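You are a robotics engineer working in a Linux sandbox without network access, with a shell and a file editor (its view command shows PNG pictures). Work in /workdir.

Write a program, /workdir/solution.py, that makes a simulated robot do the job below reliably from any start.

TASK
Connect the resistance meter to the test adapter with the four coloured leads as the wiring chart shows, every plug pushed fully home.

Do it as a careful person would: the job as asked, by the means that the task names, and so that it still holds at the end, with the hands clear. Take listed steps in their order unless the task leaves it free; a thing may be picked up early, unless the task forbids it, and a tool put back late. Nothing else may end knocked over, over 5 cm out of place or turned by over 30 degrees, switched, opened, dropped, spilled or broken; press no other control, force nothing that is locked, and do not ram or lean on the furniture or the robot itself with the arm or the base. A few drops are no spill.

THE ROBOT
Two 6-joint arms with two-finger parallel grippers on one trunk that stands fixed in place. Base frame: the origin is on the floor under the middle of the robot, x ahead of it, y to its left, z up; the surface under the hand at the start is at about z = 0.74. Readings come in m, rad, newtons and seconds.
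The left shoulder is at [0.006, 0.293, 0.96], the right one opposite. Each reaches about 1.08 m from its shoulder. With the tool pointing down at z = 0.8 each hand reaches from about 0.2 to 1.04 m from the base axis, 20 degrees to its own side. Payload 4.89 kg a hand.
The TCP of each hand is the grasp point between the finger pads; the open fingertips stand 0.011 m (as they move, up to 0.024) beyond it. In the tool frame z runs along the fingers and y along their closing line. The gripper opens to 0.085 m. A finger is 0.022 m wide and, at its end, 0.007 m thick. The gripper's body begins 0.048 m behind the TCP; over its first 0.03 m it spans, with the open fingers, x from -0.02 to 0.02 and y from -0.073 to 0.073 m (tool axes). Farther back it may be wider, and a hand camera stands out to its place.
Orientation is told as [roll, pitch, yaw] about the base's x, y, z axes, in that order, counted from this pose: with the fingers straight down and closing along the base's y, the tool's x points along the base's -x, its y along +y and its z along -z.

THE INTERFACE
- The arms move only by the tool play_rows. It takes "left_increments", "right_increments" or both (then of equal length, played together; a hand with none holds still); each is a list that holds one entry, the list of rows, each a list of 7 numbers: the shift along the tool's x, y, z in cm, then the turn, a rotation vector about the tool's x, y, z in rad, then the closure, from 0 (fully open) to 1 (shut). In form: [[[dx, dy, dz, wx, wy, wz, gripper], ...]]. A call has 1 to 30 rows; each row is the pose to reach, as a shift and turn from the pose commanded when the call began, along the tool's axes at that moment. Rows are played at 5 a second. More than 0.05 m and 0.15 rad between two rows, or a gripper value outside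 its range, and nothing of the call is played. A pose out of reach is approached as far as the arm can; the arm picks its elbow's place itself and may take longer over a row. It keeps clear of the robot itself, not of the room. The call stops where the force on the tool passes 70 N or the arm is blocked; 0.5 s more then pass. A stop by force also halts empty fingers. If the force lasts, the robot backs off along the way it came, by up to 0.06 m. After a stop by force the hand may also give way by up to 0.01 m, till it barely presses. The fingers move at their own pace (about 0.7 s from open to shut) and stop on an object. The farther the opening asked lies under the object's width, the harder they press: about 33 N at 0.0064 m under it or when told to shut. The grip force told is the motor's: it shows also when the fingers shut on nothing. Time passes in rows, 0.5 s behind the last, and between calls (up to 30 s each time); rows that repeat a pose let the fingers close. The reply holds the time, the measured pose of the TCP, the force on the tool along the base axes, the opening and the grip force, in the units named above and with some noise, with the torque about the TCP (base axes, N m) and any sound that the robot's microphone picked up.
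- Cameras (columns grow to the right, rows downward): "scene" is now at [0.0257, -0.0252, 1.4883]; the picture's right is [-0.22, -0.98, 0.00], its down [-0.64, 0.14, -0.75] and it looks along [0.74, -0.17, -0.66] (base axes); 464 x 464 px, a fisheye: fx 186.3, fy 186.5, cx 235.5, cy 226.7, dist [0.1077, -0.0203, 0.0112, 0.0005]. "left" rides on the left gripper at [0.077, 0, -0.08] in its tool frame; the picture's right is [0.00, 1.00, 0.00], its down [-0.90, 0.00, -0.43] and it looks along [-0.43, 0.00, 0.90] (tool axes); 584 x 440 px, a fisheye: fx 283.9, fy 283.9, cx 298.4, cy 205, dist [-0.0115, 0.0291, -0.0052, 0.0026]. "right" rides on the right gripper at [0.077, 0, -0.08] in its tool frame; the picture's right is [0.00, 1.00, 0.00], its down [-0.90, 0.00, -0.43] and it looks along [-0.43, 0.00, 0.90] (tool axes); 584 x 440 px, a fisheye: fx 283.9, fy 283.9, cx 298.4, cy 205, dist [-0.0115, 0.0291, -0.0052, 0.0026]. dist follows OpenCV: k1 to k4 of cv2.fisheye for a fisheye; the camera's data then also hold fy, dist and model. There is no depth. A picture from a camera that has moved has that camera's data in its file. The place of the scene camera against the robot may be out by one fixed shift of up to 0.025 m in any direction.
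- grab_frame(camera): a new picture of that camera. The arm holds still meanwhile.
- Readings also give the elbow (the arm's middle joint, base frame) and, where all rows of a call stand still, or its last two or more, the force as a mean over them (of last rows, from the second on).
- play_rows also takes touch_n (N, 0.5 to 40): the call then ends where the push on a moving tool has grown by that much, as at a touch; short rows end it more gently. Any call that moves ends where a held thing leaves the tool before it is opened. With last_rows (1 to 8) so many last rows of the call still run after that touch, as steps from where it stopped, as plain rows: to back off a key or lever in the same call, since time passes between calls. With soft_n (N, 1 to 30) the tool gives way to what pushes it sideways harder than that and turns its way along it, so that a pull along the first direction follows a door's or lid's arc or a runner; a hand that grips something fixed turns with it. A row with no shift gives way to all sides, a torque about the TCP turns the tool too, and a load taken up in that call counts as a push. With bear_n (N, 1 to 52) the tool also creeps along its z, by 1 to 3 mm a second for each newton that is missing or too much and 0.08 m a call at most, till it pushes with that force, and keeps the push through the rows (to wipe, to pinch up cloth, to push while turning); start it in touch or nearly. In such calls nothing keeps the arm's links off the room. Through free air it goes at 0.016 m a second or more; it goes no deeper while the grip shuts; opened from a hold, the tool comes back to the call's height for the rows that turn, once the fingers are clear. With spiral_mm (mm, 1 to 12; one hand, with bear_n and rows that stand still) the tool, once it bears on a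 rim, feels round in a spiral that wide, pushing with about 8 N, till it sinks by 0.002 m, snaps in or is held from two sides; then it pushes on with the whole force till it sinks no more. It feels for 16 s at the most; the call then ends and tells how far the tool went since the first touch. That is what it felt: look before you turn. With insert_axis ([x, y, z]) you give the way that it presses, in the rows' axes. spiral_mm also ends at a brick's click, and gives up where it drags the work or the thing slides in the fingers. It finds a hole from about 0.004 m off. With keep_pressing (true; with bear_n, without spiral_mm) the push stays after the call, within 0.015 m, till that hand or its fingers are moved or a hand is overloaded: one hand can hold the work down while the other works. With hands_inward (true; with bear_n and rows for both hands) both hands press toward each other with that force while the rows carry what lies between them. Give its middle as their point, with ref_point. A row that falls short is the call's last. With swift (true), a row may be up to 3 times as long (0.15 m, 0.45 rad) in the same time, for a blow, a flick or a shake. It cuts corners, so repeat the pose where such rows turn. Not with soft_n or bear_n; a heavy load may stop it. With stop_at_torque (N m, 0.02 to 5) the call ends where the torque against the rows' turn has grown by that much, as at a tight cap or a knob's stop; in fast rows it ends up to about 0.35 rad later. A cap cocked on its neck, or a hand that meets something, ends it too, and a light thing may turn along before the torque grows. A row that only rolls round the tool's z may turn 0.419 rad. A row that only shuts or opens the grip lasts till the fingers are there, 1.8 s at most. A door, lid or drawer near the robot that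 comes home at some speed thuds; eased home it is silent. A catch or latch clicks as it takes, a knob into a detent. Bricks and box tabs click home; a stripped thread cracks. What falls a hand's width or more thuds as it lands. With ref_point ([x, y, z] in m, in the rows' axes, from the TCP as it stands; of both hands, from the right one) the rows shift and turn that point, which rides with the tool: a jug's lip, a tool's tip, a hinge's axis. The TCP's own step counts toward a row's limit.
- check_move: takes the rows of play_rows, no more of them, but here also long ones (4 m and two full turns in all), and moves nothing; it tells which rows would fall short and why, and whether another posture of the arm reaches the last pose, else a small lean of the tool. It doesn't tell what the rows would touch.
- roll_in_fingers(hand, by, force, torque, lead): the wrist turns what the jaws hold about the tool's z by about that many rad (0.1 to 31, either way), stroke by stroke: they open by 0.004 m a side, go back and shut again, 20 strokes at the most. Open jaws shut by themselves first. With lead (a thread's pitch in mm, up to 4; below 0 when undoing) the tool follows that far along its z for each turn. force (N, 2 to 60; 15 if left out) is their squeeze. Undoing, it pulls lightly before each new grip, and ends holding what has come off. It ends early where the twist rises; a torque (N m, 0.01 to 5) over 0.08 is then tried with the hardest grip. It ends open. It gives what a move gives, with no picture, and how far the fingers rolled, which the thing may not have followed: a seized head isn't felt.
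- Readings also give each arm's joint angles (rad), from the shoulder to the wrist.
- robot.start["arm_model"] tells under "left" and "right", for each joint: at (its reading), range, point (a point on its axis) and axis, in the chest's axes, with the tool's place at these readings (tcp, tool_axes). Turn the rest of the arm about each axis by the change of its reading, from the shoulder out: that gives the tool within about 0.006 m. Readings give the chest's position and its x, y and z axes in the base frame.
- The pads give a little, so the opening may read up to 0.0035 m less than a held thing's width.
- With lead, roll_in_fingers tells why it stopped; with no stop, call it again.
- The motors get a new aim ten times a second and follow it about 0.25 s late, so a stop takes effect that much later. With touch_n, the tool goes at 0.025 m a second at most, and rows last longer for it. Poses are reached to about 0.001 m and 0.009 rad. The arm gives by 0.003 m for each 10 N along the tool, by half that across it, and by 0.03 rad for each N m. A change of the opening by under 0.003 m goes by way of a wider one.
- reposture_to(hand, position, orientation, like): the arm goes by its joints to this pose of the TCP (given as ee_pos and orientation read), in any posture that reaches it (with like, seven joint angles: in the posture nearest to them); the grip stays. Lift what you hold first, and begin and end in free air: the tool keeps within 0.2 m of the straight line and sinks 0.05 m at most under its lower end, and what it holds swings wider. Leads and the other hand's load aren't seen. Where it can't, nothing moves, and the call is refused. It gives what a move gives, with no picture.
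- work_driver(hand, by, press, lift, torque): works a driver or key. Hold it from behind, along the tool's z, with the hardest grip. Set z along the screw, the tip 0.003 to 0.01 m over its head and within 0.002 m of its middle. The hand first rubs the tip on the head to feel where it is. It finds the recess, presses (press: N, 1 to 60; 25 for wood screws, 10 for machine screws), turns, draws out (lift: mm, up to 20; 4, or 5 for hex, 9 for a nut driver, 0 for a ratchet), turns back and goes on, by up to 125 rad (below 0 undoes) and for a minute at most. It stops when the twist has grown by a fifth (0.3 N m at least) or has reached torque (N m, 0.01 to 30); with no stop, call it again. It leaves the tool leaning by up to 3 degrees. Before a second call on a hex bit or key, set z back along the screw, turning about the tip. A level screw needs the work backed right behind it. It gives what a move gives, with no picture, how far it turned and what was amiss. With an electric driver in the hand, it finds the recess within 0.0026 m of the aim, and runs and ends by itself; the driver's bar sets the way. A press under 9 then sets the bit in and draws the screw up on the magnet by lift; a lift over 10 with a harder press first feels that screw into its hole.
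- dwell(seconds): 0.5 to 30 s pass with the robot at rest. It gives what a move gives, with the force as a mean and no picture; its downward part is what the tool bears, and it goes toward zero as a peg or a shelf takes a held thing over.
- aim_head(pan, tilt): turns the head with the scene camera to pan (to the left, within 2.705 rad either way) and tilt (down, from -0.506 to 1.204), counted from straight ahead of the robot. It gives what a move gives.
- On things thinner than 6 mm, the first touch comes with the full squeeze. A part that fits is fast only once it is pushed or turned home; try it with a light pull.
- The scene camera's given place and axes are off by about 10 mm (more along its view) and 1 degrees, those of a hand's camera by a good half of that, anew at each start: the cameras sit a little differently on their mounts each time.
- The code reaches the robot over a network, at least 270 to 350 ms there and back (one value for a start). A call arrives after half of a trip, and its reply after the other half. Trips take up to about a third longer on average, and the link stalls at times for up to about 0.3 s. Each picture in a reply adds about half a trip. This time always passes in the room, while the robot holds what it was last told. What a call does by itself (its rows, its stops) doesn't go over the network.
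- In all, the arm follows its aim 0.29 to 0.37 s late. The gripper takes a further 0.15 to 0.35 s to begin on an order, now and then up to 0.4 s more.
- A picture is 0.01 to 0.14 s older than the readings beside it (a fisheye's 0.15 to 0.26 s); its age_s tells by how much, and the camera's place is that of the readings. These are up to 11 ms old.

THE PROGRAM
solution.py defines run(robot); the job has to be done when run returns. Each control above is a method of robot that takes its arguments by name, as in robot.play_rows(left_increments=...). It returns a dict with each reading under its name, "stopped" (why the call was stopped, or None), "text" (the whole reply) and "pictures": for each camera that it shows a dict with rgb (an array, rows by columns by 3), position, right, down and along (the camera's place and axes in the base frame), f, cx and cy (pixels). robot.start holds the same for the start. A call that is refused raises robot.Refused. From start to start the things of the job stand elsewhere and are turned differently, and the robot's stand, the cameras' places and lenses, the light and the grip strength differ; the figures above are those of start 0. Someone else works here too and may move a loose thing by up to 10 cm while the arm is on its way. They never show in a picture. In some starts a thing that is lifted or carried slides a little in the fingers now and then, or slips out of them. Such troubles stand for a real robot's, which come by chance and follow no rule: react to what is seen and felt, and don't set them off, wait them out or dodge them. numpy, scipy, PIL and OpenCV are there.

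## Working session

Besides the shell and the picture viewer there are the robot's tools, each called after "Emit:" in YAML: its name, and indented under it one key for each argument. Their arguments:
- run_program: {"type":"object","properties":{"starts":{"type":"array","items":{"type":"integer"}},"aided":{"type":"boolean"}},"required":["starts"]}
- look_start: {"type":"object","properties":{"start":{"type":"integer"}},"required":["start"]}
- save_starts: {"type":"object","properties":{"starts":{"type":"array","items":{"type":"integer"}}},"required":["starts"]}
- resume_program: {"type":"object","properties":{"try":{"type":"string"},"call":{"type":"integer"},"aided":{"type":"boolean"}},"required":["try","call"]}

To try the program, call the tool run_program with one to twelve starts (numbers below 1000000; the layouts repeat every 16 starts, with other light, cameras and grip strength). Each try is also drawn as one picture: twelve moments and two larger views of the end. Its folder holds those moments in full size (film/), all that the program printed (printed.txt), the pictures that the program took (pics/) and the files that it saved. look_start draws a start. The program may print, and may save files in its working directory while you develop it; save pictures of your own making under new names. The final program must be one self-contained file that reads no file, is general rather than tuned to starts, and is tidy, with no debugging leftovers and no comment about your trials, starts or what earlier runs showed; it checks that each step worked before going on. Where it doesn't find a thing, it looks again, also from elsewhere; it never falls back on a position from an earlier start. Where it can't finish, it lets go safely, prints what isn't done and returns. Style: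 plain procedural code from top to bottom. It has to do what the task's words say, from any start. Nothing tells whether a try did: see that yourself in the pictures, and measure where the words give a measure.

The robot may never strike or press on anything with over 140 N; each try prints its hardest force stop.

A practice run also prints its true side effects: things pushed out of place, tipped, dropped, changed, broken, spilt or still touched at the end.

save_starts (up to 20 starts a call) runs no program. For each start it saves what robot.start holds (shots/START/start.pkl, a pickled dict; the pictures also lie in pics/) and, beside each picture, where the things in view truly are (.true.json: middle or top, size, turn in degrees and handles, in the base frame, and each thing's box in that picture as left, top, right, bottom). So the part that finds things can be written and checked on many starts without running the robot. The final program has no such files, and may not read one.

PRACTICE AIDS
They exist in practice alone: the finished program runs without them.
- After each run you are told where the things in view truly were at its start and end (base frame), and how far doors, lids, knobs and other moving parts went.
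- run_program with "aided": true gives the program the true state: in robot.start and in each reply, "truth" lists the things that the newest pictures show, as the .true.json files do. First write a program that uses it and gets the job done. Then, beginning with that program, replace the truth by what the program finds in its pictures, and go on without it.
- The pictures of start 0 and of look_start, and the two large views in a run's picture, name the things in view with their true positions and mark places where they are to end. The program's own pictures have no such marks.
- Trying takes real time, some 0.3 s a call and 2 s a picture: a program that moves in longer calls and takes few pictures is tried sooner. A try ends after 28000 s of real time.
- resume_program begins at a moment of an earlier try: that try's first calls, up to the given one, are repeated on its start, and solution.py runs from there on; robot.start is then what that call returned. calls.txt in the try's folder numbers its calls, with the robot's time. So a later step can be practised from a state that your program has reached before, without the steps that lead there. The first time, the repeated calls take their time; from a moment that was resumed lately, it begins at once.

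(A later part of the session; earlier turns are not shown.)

```bash
cd /workdir && cat src/60_survey.py
```

```text
# ---------------------------------------------------------------- getting to know the bench

def set_sockets(job, sockets):
    job.sockets = sockets
    job.table = (sockets[:4, 2].mean() - METER_HEIGHT + sockets[4:, 2].mean() - ADAPTER_HEIGHT) / 2
    job.boxes = [box_block(sockets[:4], METER_HEIGHT), box_block(sockets[4:], ADAPTER_HEIGHT)]
    job.edge_x = sockets[:, 0].mean() - BENCH_FRONT
    job.chart_x = sockets[:, 0].max() + 0.27


def locate_sockets(job):
    """Finds the sockets and calibrates the right camera on them, from several sides."""
    for x, y in ((0.8, -0.25), (0.8, -0.4), (0.8, -0.1), (0.7, -0.25), (0.9, -0.25), (0.75, -0.55), (0.75, 0.05)):
        view = look_down(job, "right", np.array([x, y, job.table]), 0.36)
        sockets = None if view is None else find_sockets(view)
        if sockets is None:
            continue
        set_sockets(job, sockets)
        meter, adapter, both = sockets[:4].mean(axis=0), sockets[4:].mean(axis=0), sockets.mean(axis=0)
        views = [view]
        for target, distance, roll, pitch, yaw in ((adapter, 0.21, 0, 0, -0.8), (adapter, 0.2, 0, -0.6, 0),
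                                                   (meter, 0.2, 0, -0.6, 0.5), (meter, 0.21, 0, 0, 0.9),
                                                   (both, 0.25, 0.35, -0.1, 0)):
            views.append(look(job, "right", target, distance, [(roll, pitch - more, yaw) for more in (0, 0.15, 0.3)]))
        mount, sockets, misfit = calibrate([view for view in views if view is not None], sockets, False)
        if misfit < 0.8:
            job.mount["right"] = mount
            set_sockets(job, sockets)
            return
    raise Trouble("the sockets were not found")


def calibrate_left(job):
    """Calibrates the left camera on the meter's sockets."""
    views = []
    for distance in (0.23, 0.27):
        for pitch, yaw in ((-0.25, 0.3), (-0.7, -0.4), (-0.2, -1.0)):
            views.append(look(job, "left", job.sockets[:3].mean(axis=0), distance,
                              [(0, pitch - more, yaw) for more in (0, 0.15, 0.3)]))
        mount, _, misfit = calibrate([view for view in views if view is not None], job.sockets, True)
        if misfit < 1.2:
            job.mount["left"] = mount
            return
    raise Trouble("the left camera doesn't see the meter's sockets")


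def read_wiring(job):
    """{colour: (meter socket, adapter socket)} from the chart behind the boxes."""
    for aside, back in ((0, 0.45), (0.12, 0.45), (-0.12, 0.45), (0, 0.55), (0.25, 0.5), (-0.25, 0.5)):
        middle = job.sockets.mean(axis=0) + [0.3, aside, 0.18]
        view = look(job, "right", middle, back, [(0, -1.25, 0), (0, -1.1, 0)])
        chart = None if view is None else read_chart(view, middle)
        if chart is not None:
            job.chart_x = chart[1]
            return chart[0]
    raise Trouble("the wiring chart could not be read")


# ---------------------------------------------------------------- finding loose plugs

def nearer_hand(job, point):
    return min(HANDS, key=lambda hand: np.linalg.norm(point - job.arms[hand].point[0]))


def anchors_of(job, colour):
    """The places of the sockets that hold a plug of this colour."""
    return [job.sockets[socket] for socket in job.seated if job.seated[socket] == colour]


def in_sight(job, view, point):
    return (sample(view.clear, project(view, point)[None])[0] > 0.5
            and clearance(np.linspace(point, view.eye, 60), job.boxes) > 0)


def on_bench(job, point):
    """Whether the point is over the bench, and not down in the slot between the boxes."""
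    in_slot = all(block_distance(point, box) < 0.035 for box in job.boxes) and point[2] < job.table + 0.03
    return (job.edge_x - 0.01 < point[0] < job.chart_x - 0.04 and not in_slot
            and abs(point[1] - job.sockets[:, 1].mean()) < BENCH_HALF_WIDTH)


def loose_plugs_in(job, view, colour):
    """What looks like a loose plug of this colour on the bench or on a box, the best fit first."""
    plugs = []
    standing = [anchor + UP * PLUG_LENGTH / 2 for anchor in anchors_of(job, colour)]
    for level in (job.table, job.sockets[0, 2], job.sockets[4, 2]):
        def possible(point):
            line = unit(point - view.eye)
            return (abs(support_under(job, point) - level) < 0.003 and on_bench(job, point) and in_sight(job, view, point)
                    and all(np.linalg.norm(np.cross(other - view.eye, line)) > 0.014 for other in standing))

        plugs += spot_plugs(view, colour, level, possible)
    return sorted(plugs, key=lambda plug: plug.misfit)


def note_plugs(job, view):
    """Brings the list of loose plugs up to date with what the view shows."""
    job.loose = [plug for plug in job.loose if not in_sight(job, view, plug.centre)
                 or sample(view.maps[plug.colour], project(view, plug.centre)[None])[0] > 0.2]
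    for colour in COLOURS:
        left_over = 2 - len(anchors_of(job, colour))
        if left_over:
            fresh = [plug for plug in loose_plugs_in(job, view, colour) if plug.misfit < GOOD_FIT][:left_over]
            old = [plug for plug in job.loose if plug.colour == colour
                   and all(np.linalg.norm(plug.centre - new.centre) > 0.015 for new in fresh)]
            job.loose = [plug for plug in job.loose if plug.colour != colour] + (fresh + old)[:left_over]


def search_points(job):
    """Places to look at that together cover the bench."""
    middle = job.sockets.mean(axis=0)
    return [np.array([middle[0] + x, middle[1] + y, job.table]) for x in (0, 0.16) for y in (0.4, 0, -0.35, 0.22, -0.5)]


def side_of(job, colour):
    """1 if the lead's loose plugs lie left of the boxes' middle, -1 if right of it, 0 if none is known."""
    return np.sign(sum(plug.centre[1] - job.sockets[:, 1].mean() for plug in job.loose if plug.colour == colour))


def lead_of(job, socket):
    return next(colour for colour in COLOURS if socket in job.wiring[colour])


def survey(job):
    """Looks over the bench till all eight plugs are seen. Returns which lead is in the way of which neighbour."""
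    over = dict.fromkeys(product(COLOURS, COLOURS), 0)
    for point in search_points(job):
        hand = nearer_hand(job, point)
        view = look_down(job, hand, point, 0.36) if len(job.loose) < 8 else None
        if view is not None:
            note_plugs(job, view)
            for socket, colour in cables_on_sockets(view, job.sockets):
                over[colour, lead_of(job, socket)] = 3
    for hand, side in zip(HANDS, (-1, 1)):
        loops = [plug.centre - 0.17 * plug.axes[:, 0] for plug in job.loose if side_of(job, plug.colour) == side]
        view = look_down(job, hand, np.mean(loops, axis=0), 0.3) if len(loops) > 2 else None
        for upper, lower in [] if view is None else crossings(view, job.table):
            over[upper, lower] += 1
    return {pair: votes * (side_of(job, pair[0]) == side_of(job, pair[1])) for pair, votes in over.items()}


def measure_plug(job, hand, wide, rough):
    """The plug's full pose from the wide view and a close one from a side; None if it isn't a plug."""
    yaw = (np.arctan2(rough.axes[1, 0], rough.axes[0, 0]) + np.pi / 2) % np.pi - np.pi / 2
    side = 1 if (wide.eye - rough.centre) @ heading(yaw + np.pi / 2) > 0 else -1
    corners = placed(BODY_CORNERS[::3], (rough.centre + UP * 0.002, rough.axes))
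    for rolls in ((0.5, -0.55), (-0.3, 0.2)):
        leans = [(side * roll, pitch, yaw) for pitch in (0.1, -0.1, -0.35) for roll in rolls]
        leans += [(0, -0.45, yaw), (0, -0.45, 0), (0, -0.7, 0), (0, 0, yaw), (0, -0.2, 0)]
        close = look(job, hand, rough.centre, 0.2, leans, corners) or look(job, hand, rough.centre, 0.27, leans, [rough.centre])
        plug = None if close is None else pose_of_plug([wide, close], rough)
        if plug is not None or rough.misfit > GOOD_FIT:
            return plug
    return rough if rough.misfit < GOOD_FIT / 2 else None


def find_plug(job, colour, socket):
    """A wide view and a loose plug of this colour in it; of two, the one on the socket's side of the lead."""
    side = np.sign(job.sockets[socket, 1] - job.sockets[list(job.wiring[colour]), 1].mean())
    known = sorted((plug.centre for plug in job.loose if plug.colour == colour), key=lambda point: -side * point[1])
    anchors = anchors_of(job, colour)
    last = (known + anchors + [job.sockets[socket]])[0]
    points = [point for point in search_points(job) if all(np.linalg.norm(point - anchor) < 0.6 for anchor in anchors)]
    points = [point + 0.03 * AHEAD for point in known] + sorted(points, key=lambda point: np.linalg.norm(point - last))
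    doubtful = []
    for point in points[:1] + points:
        hand = "right" if socket >= 4 and point[1] < job.sockets[0, 1] + 0.15 else nearer_hand(job, point)
        wide = look_down(job, hand, point)
        if wide is None:
            continue
        note_plugs(job, wide)
        plugs = loose_plugs_in(job, wide, colour)
        likely = [plug for plug in plugs if plug.misfit < GOOD_FIT][:2]
        for rough in sorted(likely, key=lambda plug: -side * plug.centre[1]):
            plug = measure_plug(job, hand, wide, rough)
            if plug is not None:
                yield wide, plug
        doubtful += [(hand, wide, plug) for plug in plugs if plug.misfit >= GOOD_FIT]
    for hand, wide, rough in sorted(doubtful, key=lambda seen: seen[2].misfit)[:4]:
        plug = measure_plug(job, hand, wide, rough)
        if plug is not None:
            yield wide, plug
```

```bash
cd /workdir && cat src/70_handling.py
```

```text
# ---------------------------------------------------------------- planning grips

def grip_axes(closing, lean):
    """Tool axes that close along a line and point down, leaning by an angle toward the camera's side."""
    down = unit(closing * closing[2] - UP)
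    along = turn(closing * lean) @ down
    return np.column_stack([np.cross(closing, along), closing, along])


def grip_pose(job, plug, axes, shift, gap):
    """The pose with the fingertips low beside the plug's body but clear of what it lies on, or None."""
    tip = plug.centre + np.cross(UP, axes[:, 1]) * shift - UP * 0.005
    position = tip - axes[:, 2] * finger_reach(PLUG_WIDTH)
    lowest = min(placed(hand_points(width), (position, axes))[:, 2].min() for width in (gap, PLUG_WIDTH))
    rise = max(support_under(job, plug.centre) + 0.002 - lowest, 0)
    if rise > 0.005 + FINGER_HALF_WIDTH * abs(axes[2, 0]):
        return None
    return position + UP * rise, axes


def grip_room(job, plug, pose, gap):
    """The least clearance of the hand at a grip on the plug, less the margins that it needs."""
    points = np.vstack([placed(hand_points(width), pose) for width in (gap, PLUG_WIDTH)])
    others = [plug_block(other) for other in job.loose if np.linalg.norm(other.centre - plug.centre) > 0.012]
    beside = [block for block in fixed_blocks(job) if block_distance(plug.centre - UP * 0.012, block) > 0]
    return min(clearance(points, beside) - 0.004, clearance(points, others) - 0.001)


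def lift_in_reach(job, hand, pose):
    return in_reach(job, hand, pose) and in_reach(job, hand, shifted(pose, UP * LIFT))


def inserting_hands(job, colour, socket):
    """The hands that can bring a plug of this colour to the socket."""
    farthest = job.sockets[socket] + ([0.09, 0, 0.12] if anchors_of(job, colour) else [0, 0, 0.05])
    return [hand for hand in HANDS if in_reach(job, hand, (farthest, tool_axes(pitch=-WORKING_LEANS[0])), 0.5)]


def working_grip(job, plug, hands):
    """(hand, pose) of a leaning grip from which the plug can go into a socket, or None."""
    pitch = np.arcsin(plug.axes[2, 0])
    if abs(pitch) > 0.3:
        return None
    for lean, hand in product(WORKING_LEANS, hands):
        axes = grip_axes(unit(np.cross(plug.axes[:, 0], UP)), lean + pitch)
        if lift_in_reach(job, hand, (plug.centre + UP * 0.004 - axes[:, 2] * finger_reach(PLUG_WIDTH), axes)):
            pose = grip_pose(job, plug, axes, 0.002, OPEN_GAP)
            if pose is not None and grip_room(job, plug, pose, OPEN_GAP) > 0:
                return hand, pose
    return None


def fetching_grips(job, hand, plug):
    """Grips that will do for moving the plug, as (pose, opening), the best first."""
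    sides = [unit(axis * [sign, sign, 0]) for axis in plug.axes.T[1:] for sign in (1, -1) if abs(axis[2]) < 0.72]
    shifts = (0, 0.008, -0.008) + ((0.014, -0.014) if abs(plug.axes[2, 0]) < 0.3 else ())
    options = []
    for side, roll, lean in product(sides, (0, 0.12, -0.12, 0.22, -0.22), (0, -0.25, 0.25, -0.5, 0.5)):
        axes = grip_axes(unit(side + UP * roll), lean)
        if in_reach(job, hand, (plug.centre + UP * 0.02, axes), 0.0):
            cost = abs(yaw_of(axes)) * 0.4 + abs(roll) * 5 + abs(lean)
            options += [(cost + abs(shift) * 60 + (OPEN_GAP - gap) * 40, axes, shift, gap)
                        for shift in shifts for gap in (OPEN_GAP, 0.022)]
    for _, axes, shift, gap in sorted(options, key=lambda option: option[0]):
        pose = grip_pose(job, plug, axes, shift, gap)
        if pose is not None and lift_in_reach(job, hand, pose) and grip_room(job, plug, pose, gap) > 0:
            yield pose, gap


def in_hand(plug, pose):
    """The plug in tool axes, as the closing fingers centre and square it."""
    centre = (plug.centre - pose[0]) @ pose[1] * [1, 0, 1]
    along = unit(plug.axes[:, 0] @ pose[1] * [1, 0, 1])
    side = np.array([0.0, -1.0 if along[0] > 0 else 1.0, 0.0])
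    return make_plug(plug.colour, centre, np.column_stack([along, side, np.cross(along, side)]))


# ---------------------------------------------------------------- choosing where to lay a plug

def laying_pose(held, spot):
    """The tool's pose that lays the held plug as the spot shows, as nearly as the grip allows."""
    along = held.axes[:, 0]
    forward = 1 if along[0] > 0 else -1
    lean = np.clip(np.arctan2(along[2], abs(along[0])), -0.6, WORKING_LEANS[0]) * forward
    axes = grip_axes(np.cross(spot.axes[:, 0], UP) * forward, lean)
    depth = -(np.vstack([BODY_CORNERS, PIN_TIP]) @ (axes @ held.axes).T)[:, 2].min()
    return spot.centre + UP * (depth - PLUG_WIDTH / 2) - axes @ held.centre, axes


def clutter(view, spot, colours, margin):
    """The area that leads of these colours seem to cover within a margin around a spot."""
    step = 0.002
    grid = level_grid(np.zeros(3), PLUG_LENGTH / 2 + margin, PLUG_WIDTH / 2 + margin, step)
    pixels = project(view, spot.centre - UP * 0.005 + grid @ spot.axes.T)
    shown = sample(view.clear, pixels) > 0.5
    return sum(((sample(view.maps[colour], pixels) > 0.6) & shown).sum() for colour in set(colours) - {spot.colour}) * step ** 2


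def spots_near(job, source):
    """Poses for a plug on the bench, those first that strain its springy cable least and keep off the edge."""
    start = source.centre * [1, 1, 0] + UP * (job.table + PLUG_WIDTH / 2)
    along = source.axes[:, 0] * [1, 1, 0]
    tail = start - 0.15 * along
    mates = [plug for plug in job.loose if plug.colour == source.colour]
    options = []
    for x, y in product(job.edge_x + np.arange(0.05, 0.22, 0.015), start[1] + np.arange(-0.36, 0.37, 0.02)):
        centre = np.array([x, y, start[2]])
        if (not on_bench(job, centre) or clearance(centre[None], job.boxes) < 0.03
                or any(np.linalg.norm(centre - anchor) > CABLE_LENGTH - 0.12 for anchor in anchors_of(job, source.colour))):
            continue
        trail = centre - tail
        foremost = min([x] + [mate.centre[0] + x - start[0] for mate in mates])
        cost = (np.linalg.norm(centre - start) + 2 * max(np.linalg.norm(start - tail) - np.linalg.norm(trail), 0)
                + (4 if mates else 1.5) * max(job.edge_x + 0.1 - foremost, 0))
        for off in np.radians([0, 20, -20, 40, -40, 60, -60]):
            spot = make_plug(source.colour, centre, lying_axes(np.arctan2(trail[1], trail[0]) + off))
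            repeats = sum(np.linalg.norm(centre - tried) < 0.035 for tried in job.tried)
            options.append((cost + abs(off) * (0.2 if mates else 0.08) + 0.15 * repeats, spot))
    return sorted(options, key=lambda option: option[0])


def free_spot(job, hand, held, source, socket):
    """The pose that lays the held plug where the working grip is possible even if it springs back a little."""
    hands = inserting_hands(job, held.colour, socket)
    others = [plug_block(other) for other in job.loose if other.colour != held.colour]

    def fit_for_use(spot):
        sprung = [make_plug(spot.colour, spot.centre - 0.012 * spot.axes[:, 0], turn(UP * angle) @ spot.axes)
                  for angle in (0.25, -0.25)]
        pose = laying_pose(held, spot)
        return (all(working_grip(job, plug, hands) for plug in sprung + [spot]) and lift_in_reach(job, hand, pose)
                and clearance(spot.centre[None], others) > 0.025 and grip_room(job, spot, pose, OPEN_GAP) > 0.003)

    spots, loose = spots_near(job, source), job.loose
    job.loose = [plug for plug in loose if plug.colour != held.colour]
    options = list(islice(((cost + 700 * clutter(job.view, spot, COLOURS, 0.017), spot)
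                           for cost, spot in spots if fit_for_use(spot)), 25))
    job.loose = loose
    return laying_pose(held, min(options, key=lambda option: option[0])[1]) if options else None


# ---------------------------------------------------------------- picking and laying down

def forget(job, plug):
    job.loose = [other for other in job.loose
                 if other.colour != plug.colour or np.linalg.norm(other.centre - plug.centre) > 0.015]


def misses_at(job, plug):
    """How many grips have failed where the plug lies."""
    return sum(np.linalg.norm(place - plug.centre) < 0.012 for place in job.missed)


def holds_plug(job, hand):
    """Whether the fingers are shut on a plug, across its flats or its corners."""
    return job.gap[hand] == 0 and PLUG_WIDTH - 0.0035 < gap_of(job, hand) < PLUG_WIDTH * np.sqrt(2) + 0.001


def close_on(job, hand, plug):
    set_gap(job, hand, 0.0)
    if not holds_plug(job, hand):
        raise Trouble(f"the grip on the {plug.colour} plug reads {gap_of(job, hand) * 1000:.1f} mm")
    job.held[hand] = in_hand(plug, measured(job, hand))


def pick(job, hand, plug, pose, gap):
    """Grips the plug where it lies."""
    job.gap[hand], job.source = gap, plug
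    job.tangled = clutter(job.view, plug, job.seated.values(), 0.05) > 0.012 ** 2
    job.loose.append(plug)
    job.missed.append(plug.centre)
    travel(job, hand, shifted(pose, UP * LIFT))
    move(job, hand, [shifted(pose, UP * 0.018)], step=0.02)
    stopped = play(job, hand, poses_between(job.aim[hand], pose, 0.005) + [pose], touch_n=5.0)
    if stopped and measured(job, hand)[0][2] > pose[0][2] + 0.003:
        raise Trouble(f"the fingers met something beside the {plug.colour} plug")
    if not stopped:
        make_good(job, hand, pose)
    close_on(job, hand, plug)
    if PLUG_WIDTH + 0.0015 < gap_of(job, hand) < PLUG_WIDTH + 0.004:
        job.held[hand] = None
        raise Trouble(f"a cable is caught beside the {plug.colour} plug")
    job.missed.pop()
    forget(job, plug)


def carry(job, hand, waypoints, rest=0):
    """Moves with a plug in the fingers: slowly and ready to stop if they may have caught another lead as well."""
    move(job, hand, waypoints, step=0.032, rest=rest, **({"touch_n": 12.0} if job.tangled else {}))
    if not holds_plug(job, hand):
        raise Trouble("the plug slipped out of the fingers")


def held_in_base(job, hand):
    position, axes = measured(job, hand)
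    held = job.held[hand]
    return make_plug(held.colour, position + axes @ held.centre, axes @ held.axes)


def let_go(job, hand, depth):
    """Lowers the held plug by the depth, or till it touches something, and lets go of it."""
    poses = poses_between(job.aim[hand], shifted(job.aim[hand], -UP * depth), max(0.004, depth / 28))
    play(job, hand, poses, touch_n=2.5)
    laid = held_in_base(job, hand)
    job.loose.insert(0, laid)
    job.tried.append(laid.centre)
    job.held[hand] = None
    set_gap(job, hand, OPEN_GAP)
    move(job, hand, [shifted(job.aim[hand], UP * LIFT)], step=0.025)


def lay_down(job, hand, pose):
    """Carries the held plug to the pose, as low as is safe, and leaves it there."""
    points = hand_points(PLUG_WIDTH)[::3]
    for height in job.table + np.array([0.06, 0.09, 0.13, 0.17]):
        ends = [(np.append(end[0][:2], max(end[0][2] + 0.02, height)), end[1]) for end in (job.aim[hand], pose)]
        path = [within_reach(job, hand, between) for between in poses_between(*ends, 0.02)]
        if all(clearance(placed(points, between), fixed_blocks(job)) > 0.025 for between in path):
            break
    carry(job, hand, ends + [shifted(pose, UP * 0.014)])
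    let_go(job, hand, 0.015)


def fetch(job, plug, socket):
    """Moves a plug to where it can be taken with the working grip. Returns whether there was a way."""
    first = nearer_hand(job, plug.centre + LEFTWARD * (job.sockets[socket, 1] if socket >= 4 else 0) / 2)
    for hand in (first, other_hand(first)):
        grips = list(islice(fetching_grips(job, hand, plug), 12 + 5 * misses_at(job, plug)))
        for pose, gap in grips[min(5 * misses_at(job, plug), len(grips) - 1)::4]:
            goal = free_spot(job, hand, in_hand(plug, pose), plug, socket)
            if goal is not None:
                pick(job, hand, plug, pose, gap)
                lay_down(job, hand, goal)
                return True
    return False


# ---------------------------------------------------------------- plugging in

def upright_pose(job, hand, tip):
    """The tool's pose that holds the plug upright with its pin's tip at a point."""
    held = job.held[hand]
    along = held.axes[:, 0]
    axes = tool_axes(pitch=-np.arctan2(along[0], along[2]))
    return tip - axes @ (held.centre + held.axes @ PIN_TIP), axes


def pin_tip(job, hand):
    plug = held_in_base(job, hand)
    return plug.centre + plug.axes @ PIN_TIP


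def bring_over(job, hand, socket):
    """Carries the plug to above the socket. A second plug lays its cable behind the empty sockets that it spans."""
    target, start = job.sockets[socket], pin_tip(job, hand)
    colour = job.held[hand].colour
    anchors = anchors_of(job, colour)
    front = target + [-0.05, 0, 0.09 if anchors else 0.06]
    tips = [np.array([min(start[0], front[0]), start[1], front[2]]), front]
    first, last = job.wiring[colour]
    if anchors and any(between not in job.seated for between in range(first + 1, last)):
        behind = target + [0.11, 0, 0.07]
        span = np.linalg.norm((behind - anchors[0])[:2])
        rise = np.sqrt(max((CABLE_LENGTH - 0.12) ** 2 - span ** 2, 0.09 ** 2))
        tips += [np.append(behind[:2], anchors[0][2] + rise), behind]
    tips += [target + UP * 0.045, target + UP * 0.008]
    carry(job, hand, [shifted(job.aim[hand], UP * LIFT)] + [upright_pose(job, hand, tip) for tip in tips])


def lower_pin(job, hand, point, depth, force):
    """Lowers the pin at a point, to a depth under it or till it meets the force. Returns whether it did."""
    poses = poses_between(job.aim[hand], upright_pose(job, hand, point - UP * depth), 0.002)
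    return bool(play(job, hand, poses + poses[-1:], touch_n=force))


def press_down(job, hand):
    play(job, hand, poses_between(job.aim[hand], shifted(job.aim[hand], -UP * 0.036), 0.002), touch_n=PUSH)


def standing_grip(job, socket, colour, rise):
    """The plug that stands the rise out of the socket, and the pose for gripping it."""
    plug = make_plug(colour, job.sockets[socket] + UP * (PLUG_LENGTH / 2 + rise), STANDING_AXES)
    axes = tool_axes(pitch=-WORKING_LEANS[0])
    return plug, (plug.centre - 0.001 * AHEAD - axes[:, 2] * finger_reach(PLUG_WIDTH), axes)


def push_home(job, hand, socket):
    """Lowers the pin into the socket, feeling for the hole if it misses. Returns whether it snapped in.

    The last push comes from a new grip: a plug that is held at a slant jams short of home.
    """
    target = job.sockets[socket]
    job.snapped = False
    if not lower_pin(job, hand, target, 0.011, 6.0):
        press_down(job, hand)
    if not job.snapped:
        down = [float(value) for value in -UP @ job.aim[hand][1]]
        sank = play(job, hand, [job.aim[hand]] * 3, bear_n=PUSH + 2, spiral_mm=6.0, insert_axis=down)
        if not job.snapped and not (sank and pin_tip(job, hand)[2] < target[2] - 0.008):
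            return False
    depth = PIN_LENGTH if job.snapped else min(target[2] - pin_tip(job, hand)[2], PIN_LENGTH)
    plug, pose = standing_grip(job, socket, job.held[hand].colour, PIN_LENGTH - depth)
    set_gap(job, hand, STANDING_GAP)
    move(job, hand, [pose], rest=1)
    close_on(job, hand, plug)
    press_down(job, hand)
    return job.snapped


def sweep(job, hand, socket, direction):
    """Comes in anew and draws the pin over the box to push cables off the socket, backward (1) or forward (-1)."""
    target = job.sockets[socket]
    start, end = target + [-0.022 * direction, 0.005, 0], target + [0.04 if direction > 0 else -0.027, 0.005, 0]
    approach = [[-0.09, 0, 0.08], [-0.09, 0, 0.012]] if direction > 0 else [[0.09, 0, 0.08], [0.04, 0, 0.03]]
    tips = [target + UP * 0.08] + [target + shift for shift in approach] + [start + UP * 0.012]
    carry(job, hand, [upright_pose(job, hand, tip) for tip in tips])
    lower_pin(job, hand, start, 0.008, 2.5)
    height = min(pin_tip(job, hand)[2] - target[2], 0.002) + 0.0008
    poses = [job.aim[hand]]
    for point in (start, end, target):
        poses += poses_between(poses[-1], upright_pose(job, hand, point + UP * height), 0.0055)
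    play(job, hand, poses[1:], touch_n=8.0)
    carry(job, hand, [upright_pose(job, hand, target + UP * (height + 0.002))])


def wipe(job, socket):
    """Pushes a loose cable off the socket and over the box's front edge with the closed fingertips."""
    start = job.sockets[socket] + [0.036, 0, finger_reach(0.0)], TOOL_DOWN
    job.gap["right"] = 0.0
    travel(job, "right", shifted(start, UP * LIFT))
    move(job, "right", [shifted(start, UP * 0.012)], step=0.02)
    play(job, "right", poses_between(job.aim["right"], shifted(start, -UP * 0.006), 0.002), touch_n=3.0)
    start = shifted(start, UP * (min(measured(job, "right")[0][2] - start[0][2], 0.002) + 0.001))
    play(job, "right", [start] + poses_between(start, shifted(start, -0.085 * AHEAD), 0.005), touch_n=10.0)
    job.gap["right"] = OPEN_GAP
    move(job, "right", [shifted(job.aim["right"], UP * LIFT)], step=0.025)


def release_standing(job, hand, socket):
    """Lets go of the plug in its socket and draws the hand back."""
    job.seated[socket] = job.held[hand].colour
    job.held[hand], job.tangled = None, False
    set_gap(job, hand, STANDING_GAP)
    aim = job.aim[hand]
    move(job, hand, [shifted(aim, -0.08 * aim[1][:, 2])], step=0.025, rest=1)


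def unplug(job, hand, socket, rise=0.0):
    """Grips the plug that stands in the socket, the rise out of it, and pulls it out."""
    plug, pose = standing_grip(job, socket, job.seated[socket], rise)
    job.gap[hand], job.source = STANDING_GAP, plug
    travel(job, hand, shifted(pose, -0.06 * pose[1][:, 2]))
    move(job, hand, [pose], step=0.012)
    close_on(job, hand, plug)
    del job.seated[socket]
    carry(job, hand, [shifted(job.aim[hand], UP * 0.028)])


def rises_of(job, hand, socket, view, tolerance):
    """How far the plug seems to stand out of its socket, from the view and from both sides; empty once it shows home."""
    place, rises = job.sockets[socket], []
    for yaw in (None, 0.35, -0.35):
        if yaw is not None:
            view = look(job, hand, place + UP * PLUG_LENGTH, 0.19, [(0, -1.0, yaw), (0, -0.85, yaw)], of_bench=False)
        rise = None if view is None else height_above_home(view, place, job.seated[socket])
        if rise is not None and rise < tolerance:
            return []
        if rise is not None:
            rises.append(rise)
    return rises


def seat(job, hand, socket):
    """Gets the plug that is held above the socket fully home, clearing cables from under it if need be."""
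    colour = job.held[hand].colour
    for direction in (0, 1, -1):
        if direction:
            sweep(job, hand, socket, direction)
        if push_home(job, hand, socket):
            release_standing(job, hand, socket)
            rises = rises_of(job, hand, socket, take_view(job, hand, False), HOME_TOLERANCE)
            if not rises:
                return
            unplug(job, hand, socket, min(rises))
        else:
            carry(job, hand, [shifted(job.aim[hand], UP * 0.025)])
    raise Trouble(f"the {colour} plug doesn't go home in {SOCKET_NAMES[socket]}")


def lay_out(job, colour):
    """Unplugs a lead's first end to lift the other out of where it is and lay it on the open bench."""
    socket = next(socket for socket in job.seated if job.seated[socket] == colour)
    target = job.sockets[socket]
    outward = 1 if socket < 4 else -1
    spot = np.array([job.edge_x + 0.12, job.sockets[0 if socket < 4 else 7, 1] + outward * 0.13, job.table])
    unplug(job, "right", socket)
    tips = [target + UP * 0.1, target + UP * 0.4, spot + UP * 0.52]
    carry(job, "right", [upright_pose(job, "right", tip) for tip in tips], rest=8)
    job.loose = [plug for plug in job.loose if plug.colour != colour] + [make_plug(colour, spot, lying_axes(outward * np.pi / 2))]
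    tips = [spot + UP * 0.38, target + [-0.06, outward * 0.06, 0.12], target + UP * 0.045, target + UP * 0.008]
    carry(job, "right", [upright_pose(job, "right", tip) for tip in tips])
    seat(job, "right", socket)
```

```bash
cd /workdir && cat src/80_job.py src/50_motion.py
```

```text
# ---------------------------------------------------------------- the job

def recover(job, socket):
    """After a step that went wrong: lays down what a hand still holds and lifts the hands."""
    for hand in HANDS:
        try:
            if job.held[hand] is not None and holds_plug(job, hand):
                carry(job, hand, [shifted(job.aim[hand], UP * LIFT)])
                goal = free_spot(job, hand, job.held[hand], job.source, socket)
                if goal is not None:
                    lay_down(job, hand, goal)
        except Trouble as trouble:
            print(trouble)
        if job.held[hand] is not None and holds_plug(job, hand):
            let_go(job, hand, job.aim[hand][0][2] - job.table)
        if job.held[hand] is not None:
            job.loose.insert(0, held_in_base(job, hand))
            job.held[hand] = None
        if job.gap[hand] == 0:
            set_gap(job, hand, OPEN_GAP)
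        if job.aim[hand][0][2] < job.table + 0.1:
            move(job, hand, [shifted(job.aim[hand], UP * LIFT)], step=0.025)


def advance(job, colour, socket):
    """Finds a loose plug and plugs it in, or else moves it to where it can be taken for that."""
    for job.view, plug in islice(find_plug(job, colour, socket), 2):
        forget(job, plug)
        grip = working_grip(job, plug, inserting_hands(job, colour, socket))
        if grip is not None and misses_at(job, plug) < 2:
            pick(job, grip[0], plug, grip[1], OPEN_GAP)
            bring_over(job, grip[0], socket)
            seat(job, grip[0], socket)
            return
        if fetch(job, plug, socket):
            return
        job.loose.append(plug)
    if not anchors_of(job, colour):
        raise Trouble(f"no loose {colour} plug was found that can be gripped")
    lay_out(job, colour)


def connect(job, colour):
    """Plugs in both ends of a lead, first at the box that it lies nearer to."""
    for _ in range(12):
        places = [plug.centre for plug in job.loose if plug.colour == colour] or job.sockets
        empty = [socket for socket in job.wiring[colour] if socket not in job.seated]
        if not empty:
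            return
        socket = min(empty, key=lambda index: np.linalg.norm(job.sockets[index] - np.mean(places, axis=0)))
        try:
            advance(job, colour, socket)
        except Trouble as trouble:
            print(trouble)
            recover(job, socket)
        if socket in job.seated:
            print(f"{colour} plug is in {SOCKET_NAMES[socket]}")
            job.tried, job.missed = [], []


def lead_order(job, over):
    """Short links first, as long ones hang in the way; but a lead that lies over another goes before it."""
    order, left = [], sorted(COLOURS, key=lambda colour: np.linalg.norm(np.subtract(*job.sockets[list(job.wiring[colour])])))
    while left:
        uppers = [colour for colour in left if over[colour, left[0]] > over[left[0], colour]]
        order.append((uppers + left)[0])
        left.remove(order[-1])
    return order


def uncover_sockets(job, order):
    """Clears the sockets of loose leads that would still lie there when the sockets' turn comes."""
    for _ in range(4):
        view = look_down(job, "right", job.sockets.mean(axis=0) + 0.03 * AHEAD)
        covered = [socket for socket, colour in ([] if view is None else cables_on_sockets(view, job.sockets))
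                   if order.index(colour) > order.index(lead_of(job, socket))]
        if not covered:
            return
        try:
            wipe(job, covered[0])
        except Trouble as trouble:
            print(trouble)
            recover(job, covered[0])


def inspect(job):
    """Looks at every plug in its socket, and plugs those in anew that have come out or stand too high."""
    for four in (range(4), range(4, 8)):
        middle = job.sockets[four].mean(axis=0)
        view = look_down(job, "right", middle, 0.25)
        for socket in [] if view is None else ring_pixels(view, job.sockets, 0.002):
            job.seated.pop(socket, None)
        view = look(job, "right", middle + UP * PLUG_LENGTH, 0.2, [(0, -1.0, 0), (0, -0.85, 0)], of_bench=False)
        for socket in set(four) & set(job.seated):
            try:
                rises = rises_of(job, "right", socket, view, 2.5 * HOME_TOLERANCE)
                if len(rises) > 1:
                    unplug(job, "right", socket, min(rises))
                    seat(job, "right", socket)
            except Trouble as trouble:
                print(trouble)
                recover(job, socket)


def new_job(robot):
    job = SimpleNamespace(robot=robot, reading=robot.start, arms={hand: describe_arm(robot.start, hand) for hand in HANDS},
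                          mount={hand: np.zeros(6) for hand in HANDS}, grey={}, gap=dict.fromkeys(HANDS, OPEN_GAP),
                          table=NOMINAL_TABLE, sockets=None, boxes=[], edge_x=None, chart_x=None, wiring=None,
                          held=dict.fromkeys(HANDS), source=None, view=None, loose=[], seated={}, tried=[], missed=[],
                          snapped=False, tangled=False)
    job.aim = {hand: measured(job, hand) for hand in HANDS}
    return job


def connect_all(job, order):
    for _ in range(2):
        for colour in order:
            connect(job, colour)
        inspect(job)
        if len(job.seated) == 8:
            return


def run(robot):
    job = new_job(robot)
    try:
        locate_sockets(job)
        job.wiring = read_wiring(job)
        calibrate_left(job)
        job.order = lead_order(job, survey(job))
        uncover_sockets(job, job.order)
        connect_all(job, job.order)
    except Trouble as trouble:
        print(trouble)
    for hand in HANDS:
        try:
            if job.held[hand] is not None:
                let_go(job, hand, job.aim[hand][0][2] - job.table)
            park(job, hand)
        except Trouble as trouble:
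            print(trouble)
    empty = [name for socket, name in enumerate(SOCKET_NAMES) if socket not in job.seated]
    print("not done: no plug is home in " + ", ".join(empty) if empty else "all eight plugs are home")
# ---------------------------------------------------------------- reach and clearance

def in_reach(job, hand, pose, least_bend=0.28):
    """Whether the arm gets to the pose in its usual posture, clear of its joints' ends."""
    arm = job.arms[hand]
    position, axes = pose
    pan_axis, shoulder_axis = arm.axis[0], arm.axis[1]
    wrist = position - axes[:, 2] * np.linalg.norm(arm.tcp - arm.wrist) - arm.point[0]
    offset = (arm.wrist - arm.point[0]) @ shoulder_axis
    radius = np.hypot(wrist[0], wrist[1])
    if radius < 0.3:
        return False
    pan = np.arctan2(wrist[1], wrist[0]) - np.arcsin(offset / radius)
    across = heading(pan + np.pi / 2)
    link = np.cross(axes[:, 2], across)
    if np.linalg.norm(link) < 0.4:
        return False
    forearm_end = wrist - offset * across - unit(link) * arm.wrist_link
    span = np.linalg.norm(forearm_end)
    bend = (span ** 2 - arm.upper ** 2 - arm.fore ** 2) / (2 * arm.upper * arm.fore)
    return bend < np.cos(least_bend) and abs(yaw_of(axes) - pan) < 2.7


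def within_reach(job, hand, pose):
    """The pose, drawn toward the arm's base as far as it takes to reach it."""
    inward = unit((job.arms[hand].point[0] - pose[0]) * [1, 1, 0])
    drawn = (shifted(pose, inward * distance) for distance in np.arange(0, 0.3, 0.01))
    return next((option for option in drawn if in_reach(job, hand, option, 0.2)), pose)


def describe_arm(start, hand):
    """The arm's dimensions, in the base frame, from the robot's own model of it."""
    model = start["arm_model"][hand]
    point = np.array(model["point"]) + start["chest position"]
    axis = np.array(model["axis"])
    tcp = np.array(model["tcp"]) + start["chest position"]

    def between(first, second):
        return np.linalg.norm(np.cross(point[second] - point[first], axis[1]))

    wrist = point[5] + axis[5] * ((point[6] - point[5]) @ axis[5])
    return SimpleNamespace(point=point, axis=axis, tcp=tcp, wrist=wrist, upper=between(1, 3), fore=between(3, 4),
                           wrist_link=np.linalg.norm(wrist - point[5]))


def yaw_of(axes):
    return np.arctan2(-axes[0, 1], axes[1, 1])


def finger_reach(gap):
    """How far the fingertips stand beyond the TCP: they swing forward as they close."""
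    return 0.011 + np.sqrt(0.0575 ** 2 - (0.037 - (FULL_GAP - gap) / 2) ** 2) - 0.044


@lru_cache
def hand_points(gap):
    """Points on the outside of the fingers, the gripper's body and its camera, in tool axes."""
    tip, inner = finger_reach(gap), gap / 2
    sections = np.array([[tip, inner, inner + 0.007, 0.011], [tip - 0.034, inner, inner + 0.015, 0.013],
                         [tip - 0.051, inner, inner + 0.031, 0.02], [-0.07, 0, 0.071, 0.02],
                         [-0.078, 0, 0.055, 0.048], [-0.14, 0, 0.048, 0.048], [-0.24, 0, 0.06, 0.06]])
    points = []
    for first, second in zip(sections, sections[1:]):
        for z, near, far, half in np.linspace(first, second, 6):
            points += [[x, side * y, z] for x in np.linspace(-half, half, 5)
                       for y in np.linspace(near, far, 4) for side in (-1, 1)]
    points += [CAMERA_AT + [x, y, z] for x in (-0.025, 0, 0.025) for y in (-0.025, 0, 0.025) for z in (-0.04, -0.015, 0.012)]
    return np.array(points)


def placed(points, pose):
    return pose[0] + points @ pose[1].T


def block_distance(points, block):
    centre, axes, half = block
    beyond = np.abs((points - centre) @ axes) - half
    return np.linalg.norm(np.maximum(beyond, 0), axis=-1) + np.minimum(beyond.max(axis=-1), 0)


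def clearance(points, blocks):
    return min((block_distance(points, block).min() for block in blocks), default=np.inf)


def box_block(four, height):
    """The box under a row of four sockets."""
    side = unit(four[0] - four[3]) * np.sign(four[0, 1] - four[3, 1])
    back = np.cross(side, UP)
    centre = four.mean(axis=0) + back * (BOX_BACK - BOX_FRONT) / 2 - UP * height / 2
    return centre, np.column_stack([back, side, UP]), np.array([(BOX_BACK + BOX_FRONT) / 2, BOX_HALF_WIDTH, height / 2])


def plug_block(plug):
    return plug.centre + plug.axes[:, 0] * 0.004, plug.axes, np.array([0.031, PLUG_WIDTH / 2, PLUG_WIDTH / 2])


def fixed_blocks(job):
    """The boxes, the part on the adapter, the chart and the plugs that stand in their sockets."""
    if job.sockets is None:
        return []
    centre, axes, half = job.boxes[1]
    blocks = job.boxes + [(centre + axes @ [0.045, 0, half[2]], axes, np.array([0.022, 0.028, 0.036])),
                          (np.array([job.chart_x + 0.05, centre[1], job.table]), np.eye(3), np.array([0.13, 0.6, 0.45]))]
    return blocks + [(job.sockets[socket], np.eye(3), np.array([0.008, 0.008, 0.06])) for socket in job.seated]


def support_under(job, point):
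    """The height of the bench or box under a point."""
    for centre, axes, half in job.boxes:
        if (np.abs((point - centre) @ axes) < half)[:2].all():
            return centre[2] + half[2]
    return job.table


# ---------------------------------------------------------------- moving

def measured(job, hand):
    return np.array(job.reading[hand + "_ee_pos"], float), tool_axes(*job.reading[hand + "_orientation"])


def gap_of(job, hand):
    return job.reading[hand + "_finger_gap"]


def shifted(pose, shift):
    return pose[0] + shift, pose[1]


def poses_between(first, last, step, turn_step=0.135):
    """Evenly spaced poses up to the last one; the wrist never turns through its back position."""
    yaws = yaw_of(first[1]), yaw_of(last[1])
    leans = [turn(-yaw * UP) @ pose[1] for yaw, pose in zip(yaws, (first, last))]
    lean = turn_between(*leans)
    angle = np.linalg.norm((yaws[1] - yaws[0]) * UP + leans[0] @ lean) + 0.15 * np.linalg.norm(lean)
    count = int(np.ceil(max(np.linalg.norm(last[0] - first[0]) / step, angle / turn_step, 1)))
    return [(first[0] + (last[0] - first[0]) * share,
             turn((yaws[0] + (yaws[1] - yaws[0]) * share) * UP) @ leans[0] @ turn(lean * share))
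            for share in np.arange(1, count + 1) / count]


def play(job, hand, poses, **options):
    """One call through these poses. Returns why it stopped, or None."""
    position, axes = job.aim[hand]
    closure = float(1 - job.gap[hand] / FULL_GAP)
    rows = [[*map(float, (pose[0] - position) @ axes * 100), *map(float, turn_between(axes, pose[1])), closure]
            for pose in poses]
    try:
        job.reading = job.robot.play_rows(**{hand + "_increments": [rows]}, **options)
    except job.robot.Refused as refusal:
        raise Trouble(f"a move of the {hand} hand was refused: {refusal}") from refusal
    job.snapped |= any(line.startswith("heard") and "snap" in line for line in job.reading["text"].splitlines())
    now = measured(job, hand)
    astray = np.linalg.norm(now[0] - poses[-1][0]) > 0.018 or np.linalg.norm(turn_between(now[1], poses[-1][1])) > 0.07
    job.aim[hand] = now if job.reading["stopped"] or astray or "bear_n" in options else poses[-1]
    return job.reading["stopped"] or ("it fell short" if astray and "bear_n" not in options else None)


def move(job, hand, waypoints, step=0.045, rest=0, **options):
    """Through the waypoints in free air, then still for so many rows."""
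    poses = [job.aim[hand]]
    for leg in zip(poses + waypoints, waypoints):
        for pose in poses_between(*leg, step):
            poses += poses_between(poses[-1], within_reach(job, hand, pose), 0.048, 0.145)
    poses = poses[1:] + poses[-1:] * rest
    while poses:
        start = job.aim[hand][1]
        count = next((k for k, pose in enumerate(poses[:30]) if np.linalg.norm(turn_between(start, pose[1])) > 2.4), 30)
        stopped = play(job, hand, poses[:count], **options)
        if stopped:
            raise Trouble(f"the {hand} hand stopped on its way: {stopped}")
        poses = poses[count:]


def set_gap(job, hand, gap):
    job.gap[hand] = gap
    play(job, hand, [job.aim[hand]] * 2)


def make_good(job, hand, pose):
    """Aims beyond the pose by as much as the arm has stayed short of it."""
    error = pose[0] - measured(job, hand)[0]
    if np.linalg.norm(error) > 0.002:
        play(job, hand, [shifted(job.aim[hand], 0.8 * error)] * 2, touch_n=5.0)


def overhead(job, hand, pose):
    """An upright pose above the given one and above all that stands on the bench."""
    return within_reach(job, hand, (np.append(pose[0][:2], max(pose[0][2], job.table + 0.21)), tool_axes(yaw=yaw_of(pose[1]))))


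def route(job, hand, goal):
    """Waypoints to the goal: straight if that is clear, else over the top."""
    start = job.aim[hand]
    blocks, points = fixed_blocks(job), hand_points(job.gap[hand])[::3]
    rise, descent = overhead(job, hand, start), overhead(job, hand, goal)
    room = min(0.025, *(0.8 * clearance(placed(points, pose), blocks) for pose in (start, goal)))
    for waypoints in ([goal], [descent, goal], [rise, goal]):
        poses = [pose for leg in zip([start] + waypoints, waypoints) for pose in poses_between(*leg, 0.02)]
        if all(in_reach(job, hand, pose, 0.2) and clearance(placed(points, pose), blocks) > room for pose in poses):
            return waypoints
    return [rise, descent, goal]


def park(job, hand):
    """Takes the hand up and out of the other one's way."""
    base = job.arms[hand].point[0]
    goal = np.array([base[0] + 0.5, base[1] * (1.1 if hand == "left" else 1.7), job.table + 0.28]), TOOL_DOWN
    if np.linalg.norm(job.aim[hand][0] - goal[0]) > 0.02:
        move(job, hand, route(job, hand, goal))


def other_hand(hand):
    return HANDS[1 - HANDS.index(hand)]


def travel(job, hand, goal, rest=0):
    park(job, other_hand(hand))
    move(job, hand, route(job, hand, goal), rest=rest)


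# ---------------------------------------------------------------- looking

def take_view(job, hand, of_bench=True):
    view = make_view(job.robot.grab_frame(camera=hand)["pictures"][hand], job.mount[hand])
    view.clear = clear_of_hand(view)
    if of_bench:
        job.grey[hand] = bench_grey(view)
    view.maps = colour_maps(view, job.grey[hand])
    return view


def viewing_pose(target, axes, distance):
    """The tool's pose that has the target well ahead of the fingers in the picture."""
    line = np.array([-np.sin(0.2), 0, np.cos(0.2)])
    return target - axes @ (distance * line + CAMERA_AT), axes


def look(job, hand, target, distance, leans, keep_in_sight=(), of_bench=True):
    """A view of the target from the first of the (roll, pitch, yaw) that is in reach and unhindered."""
    blocks = fixed_blocks(job)
    for lean in leans:
        pose = viewing_pose(target, tool_axes(*lean), distance)
        eye = placed(CAMERA_AT, pose)
        if (in_reach(job, hand, pose) and clearance(placed(hand_points(job.gap[hand]), pose), blocks) > 0.02
                and all(clearance(np.linspace(point, eye, 40), blocks) > 0 for point in keep_in_sight)):
            travel(job, hand, pose, rest=1)
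            return take_view(job, hand, of_bench)
    return None


def look_down(job, hand, target, distance=0.33):
    toward = target - job.arms[hand].point[0]
    yaw = np.arctan2(toward[1], toward[0])
    return look(job, hand, target, distance, [(0, 0.1, 0), (0, -0.05, 0), (0, -0.05, yaw), (0, -0.25, yaw), (0, -0.5, yaw)])
```

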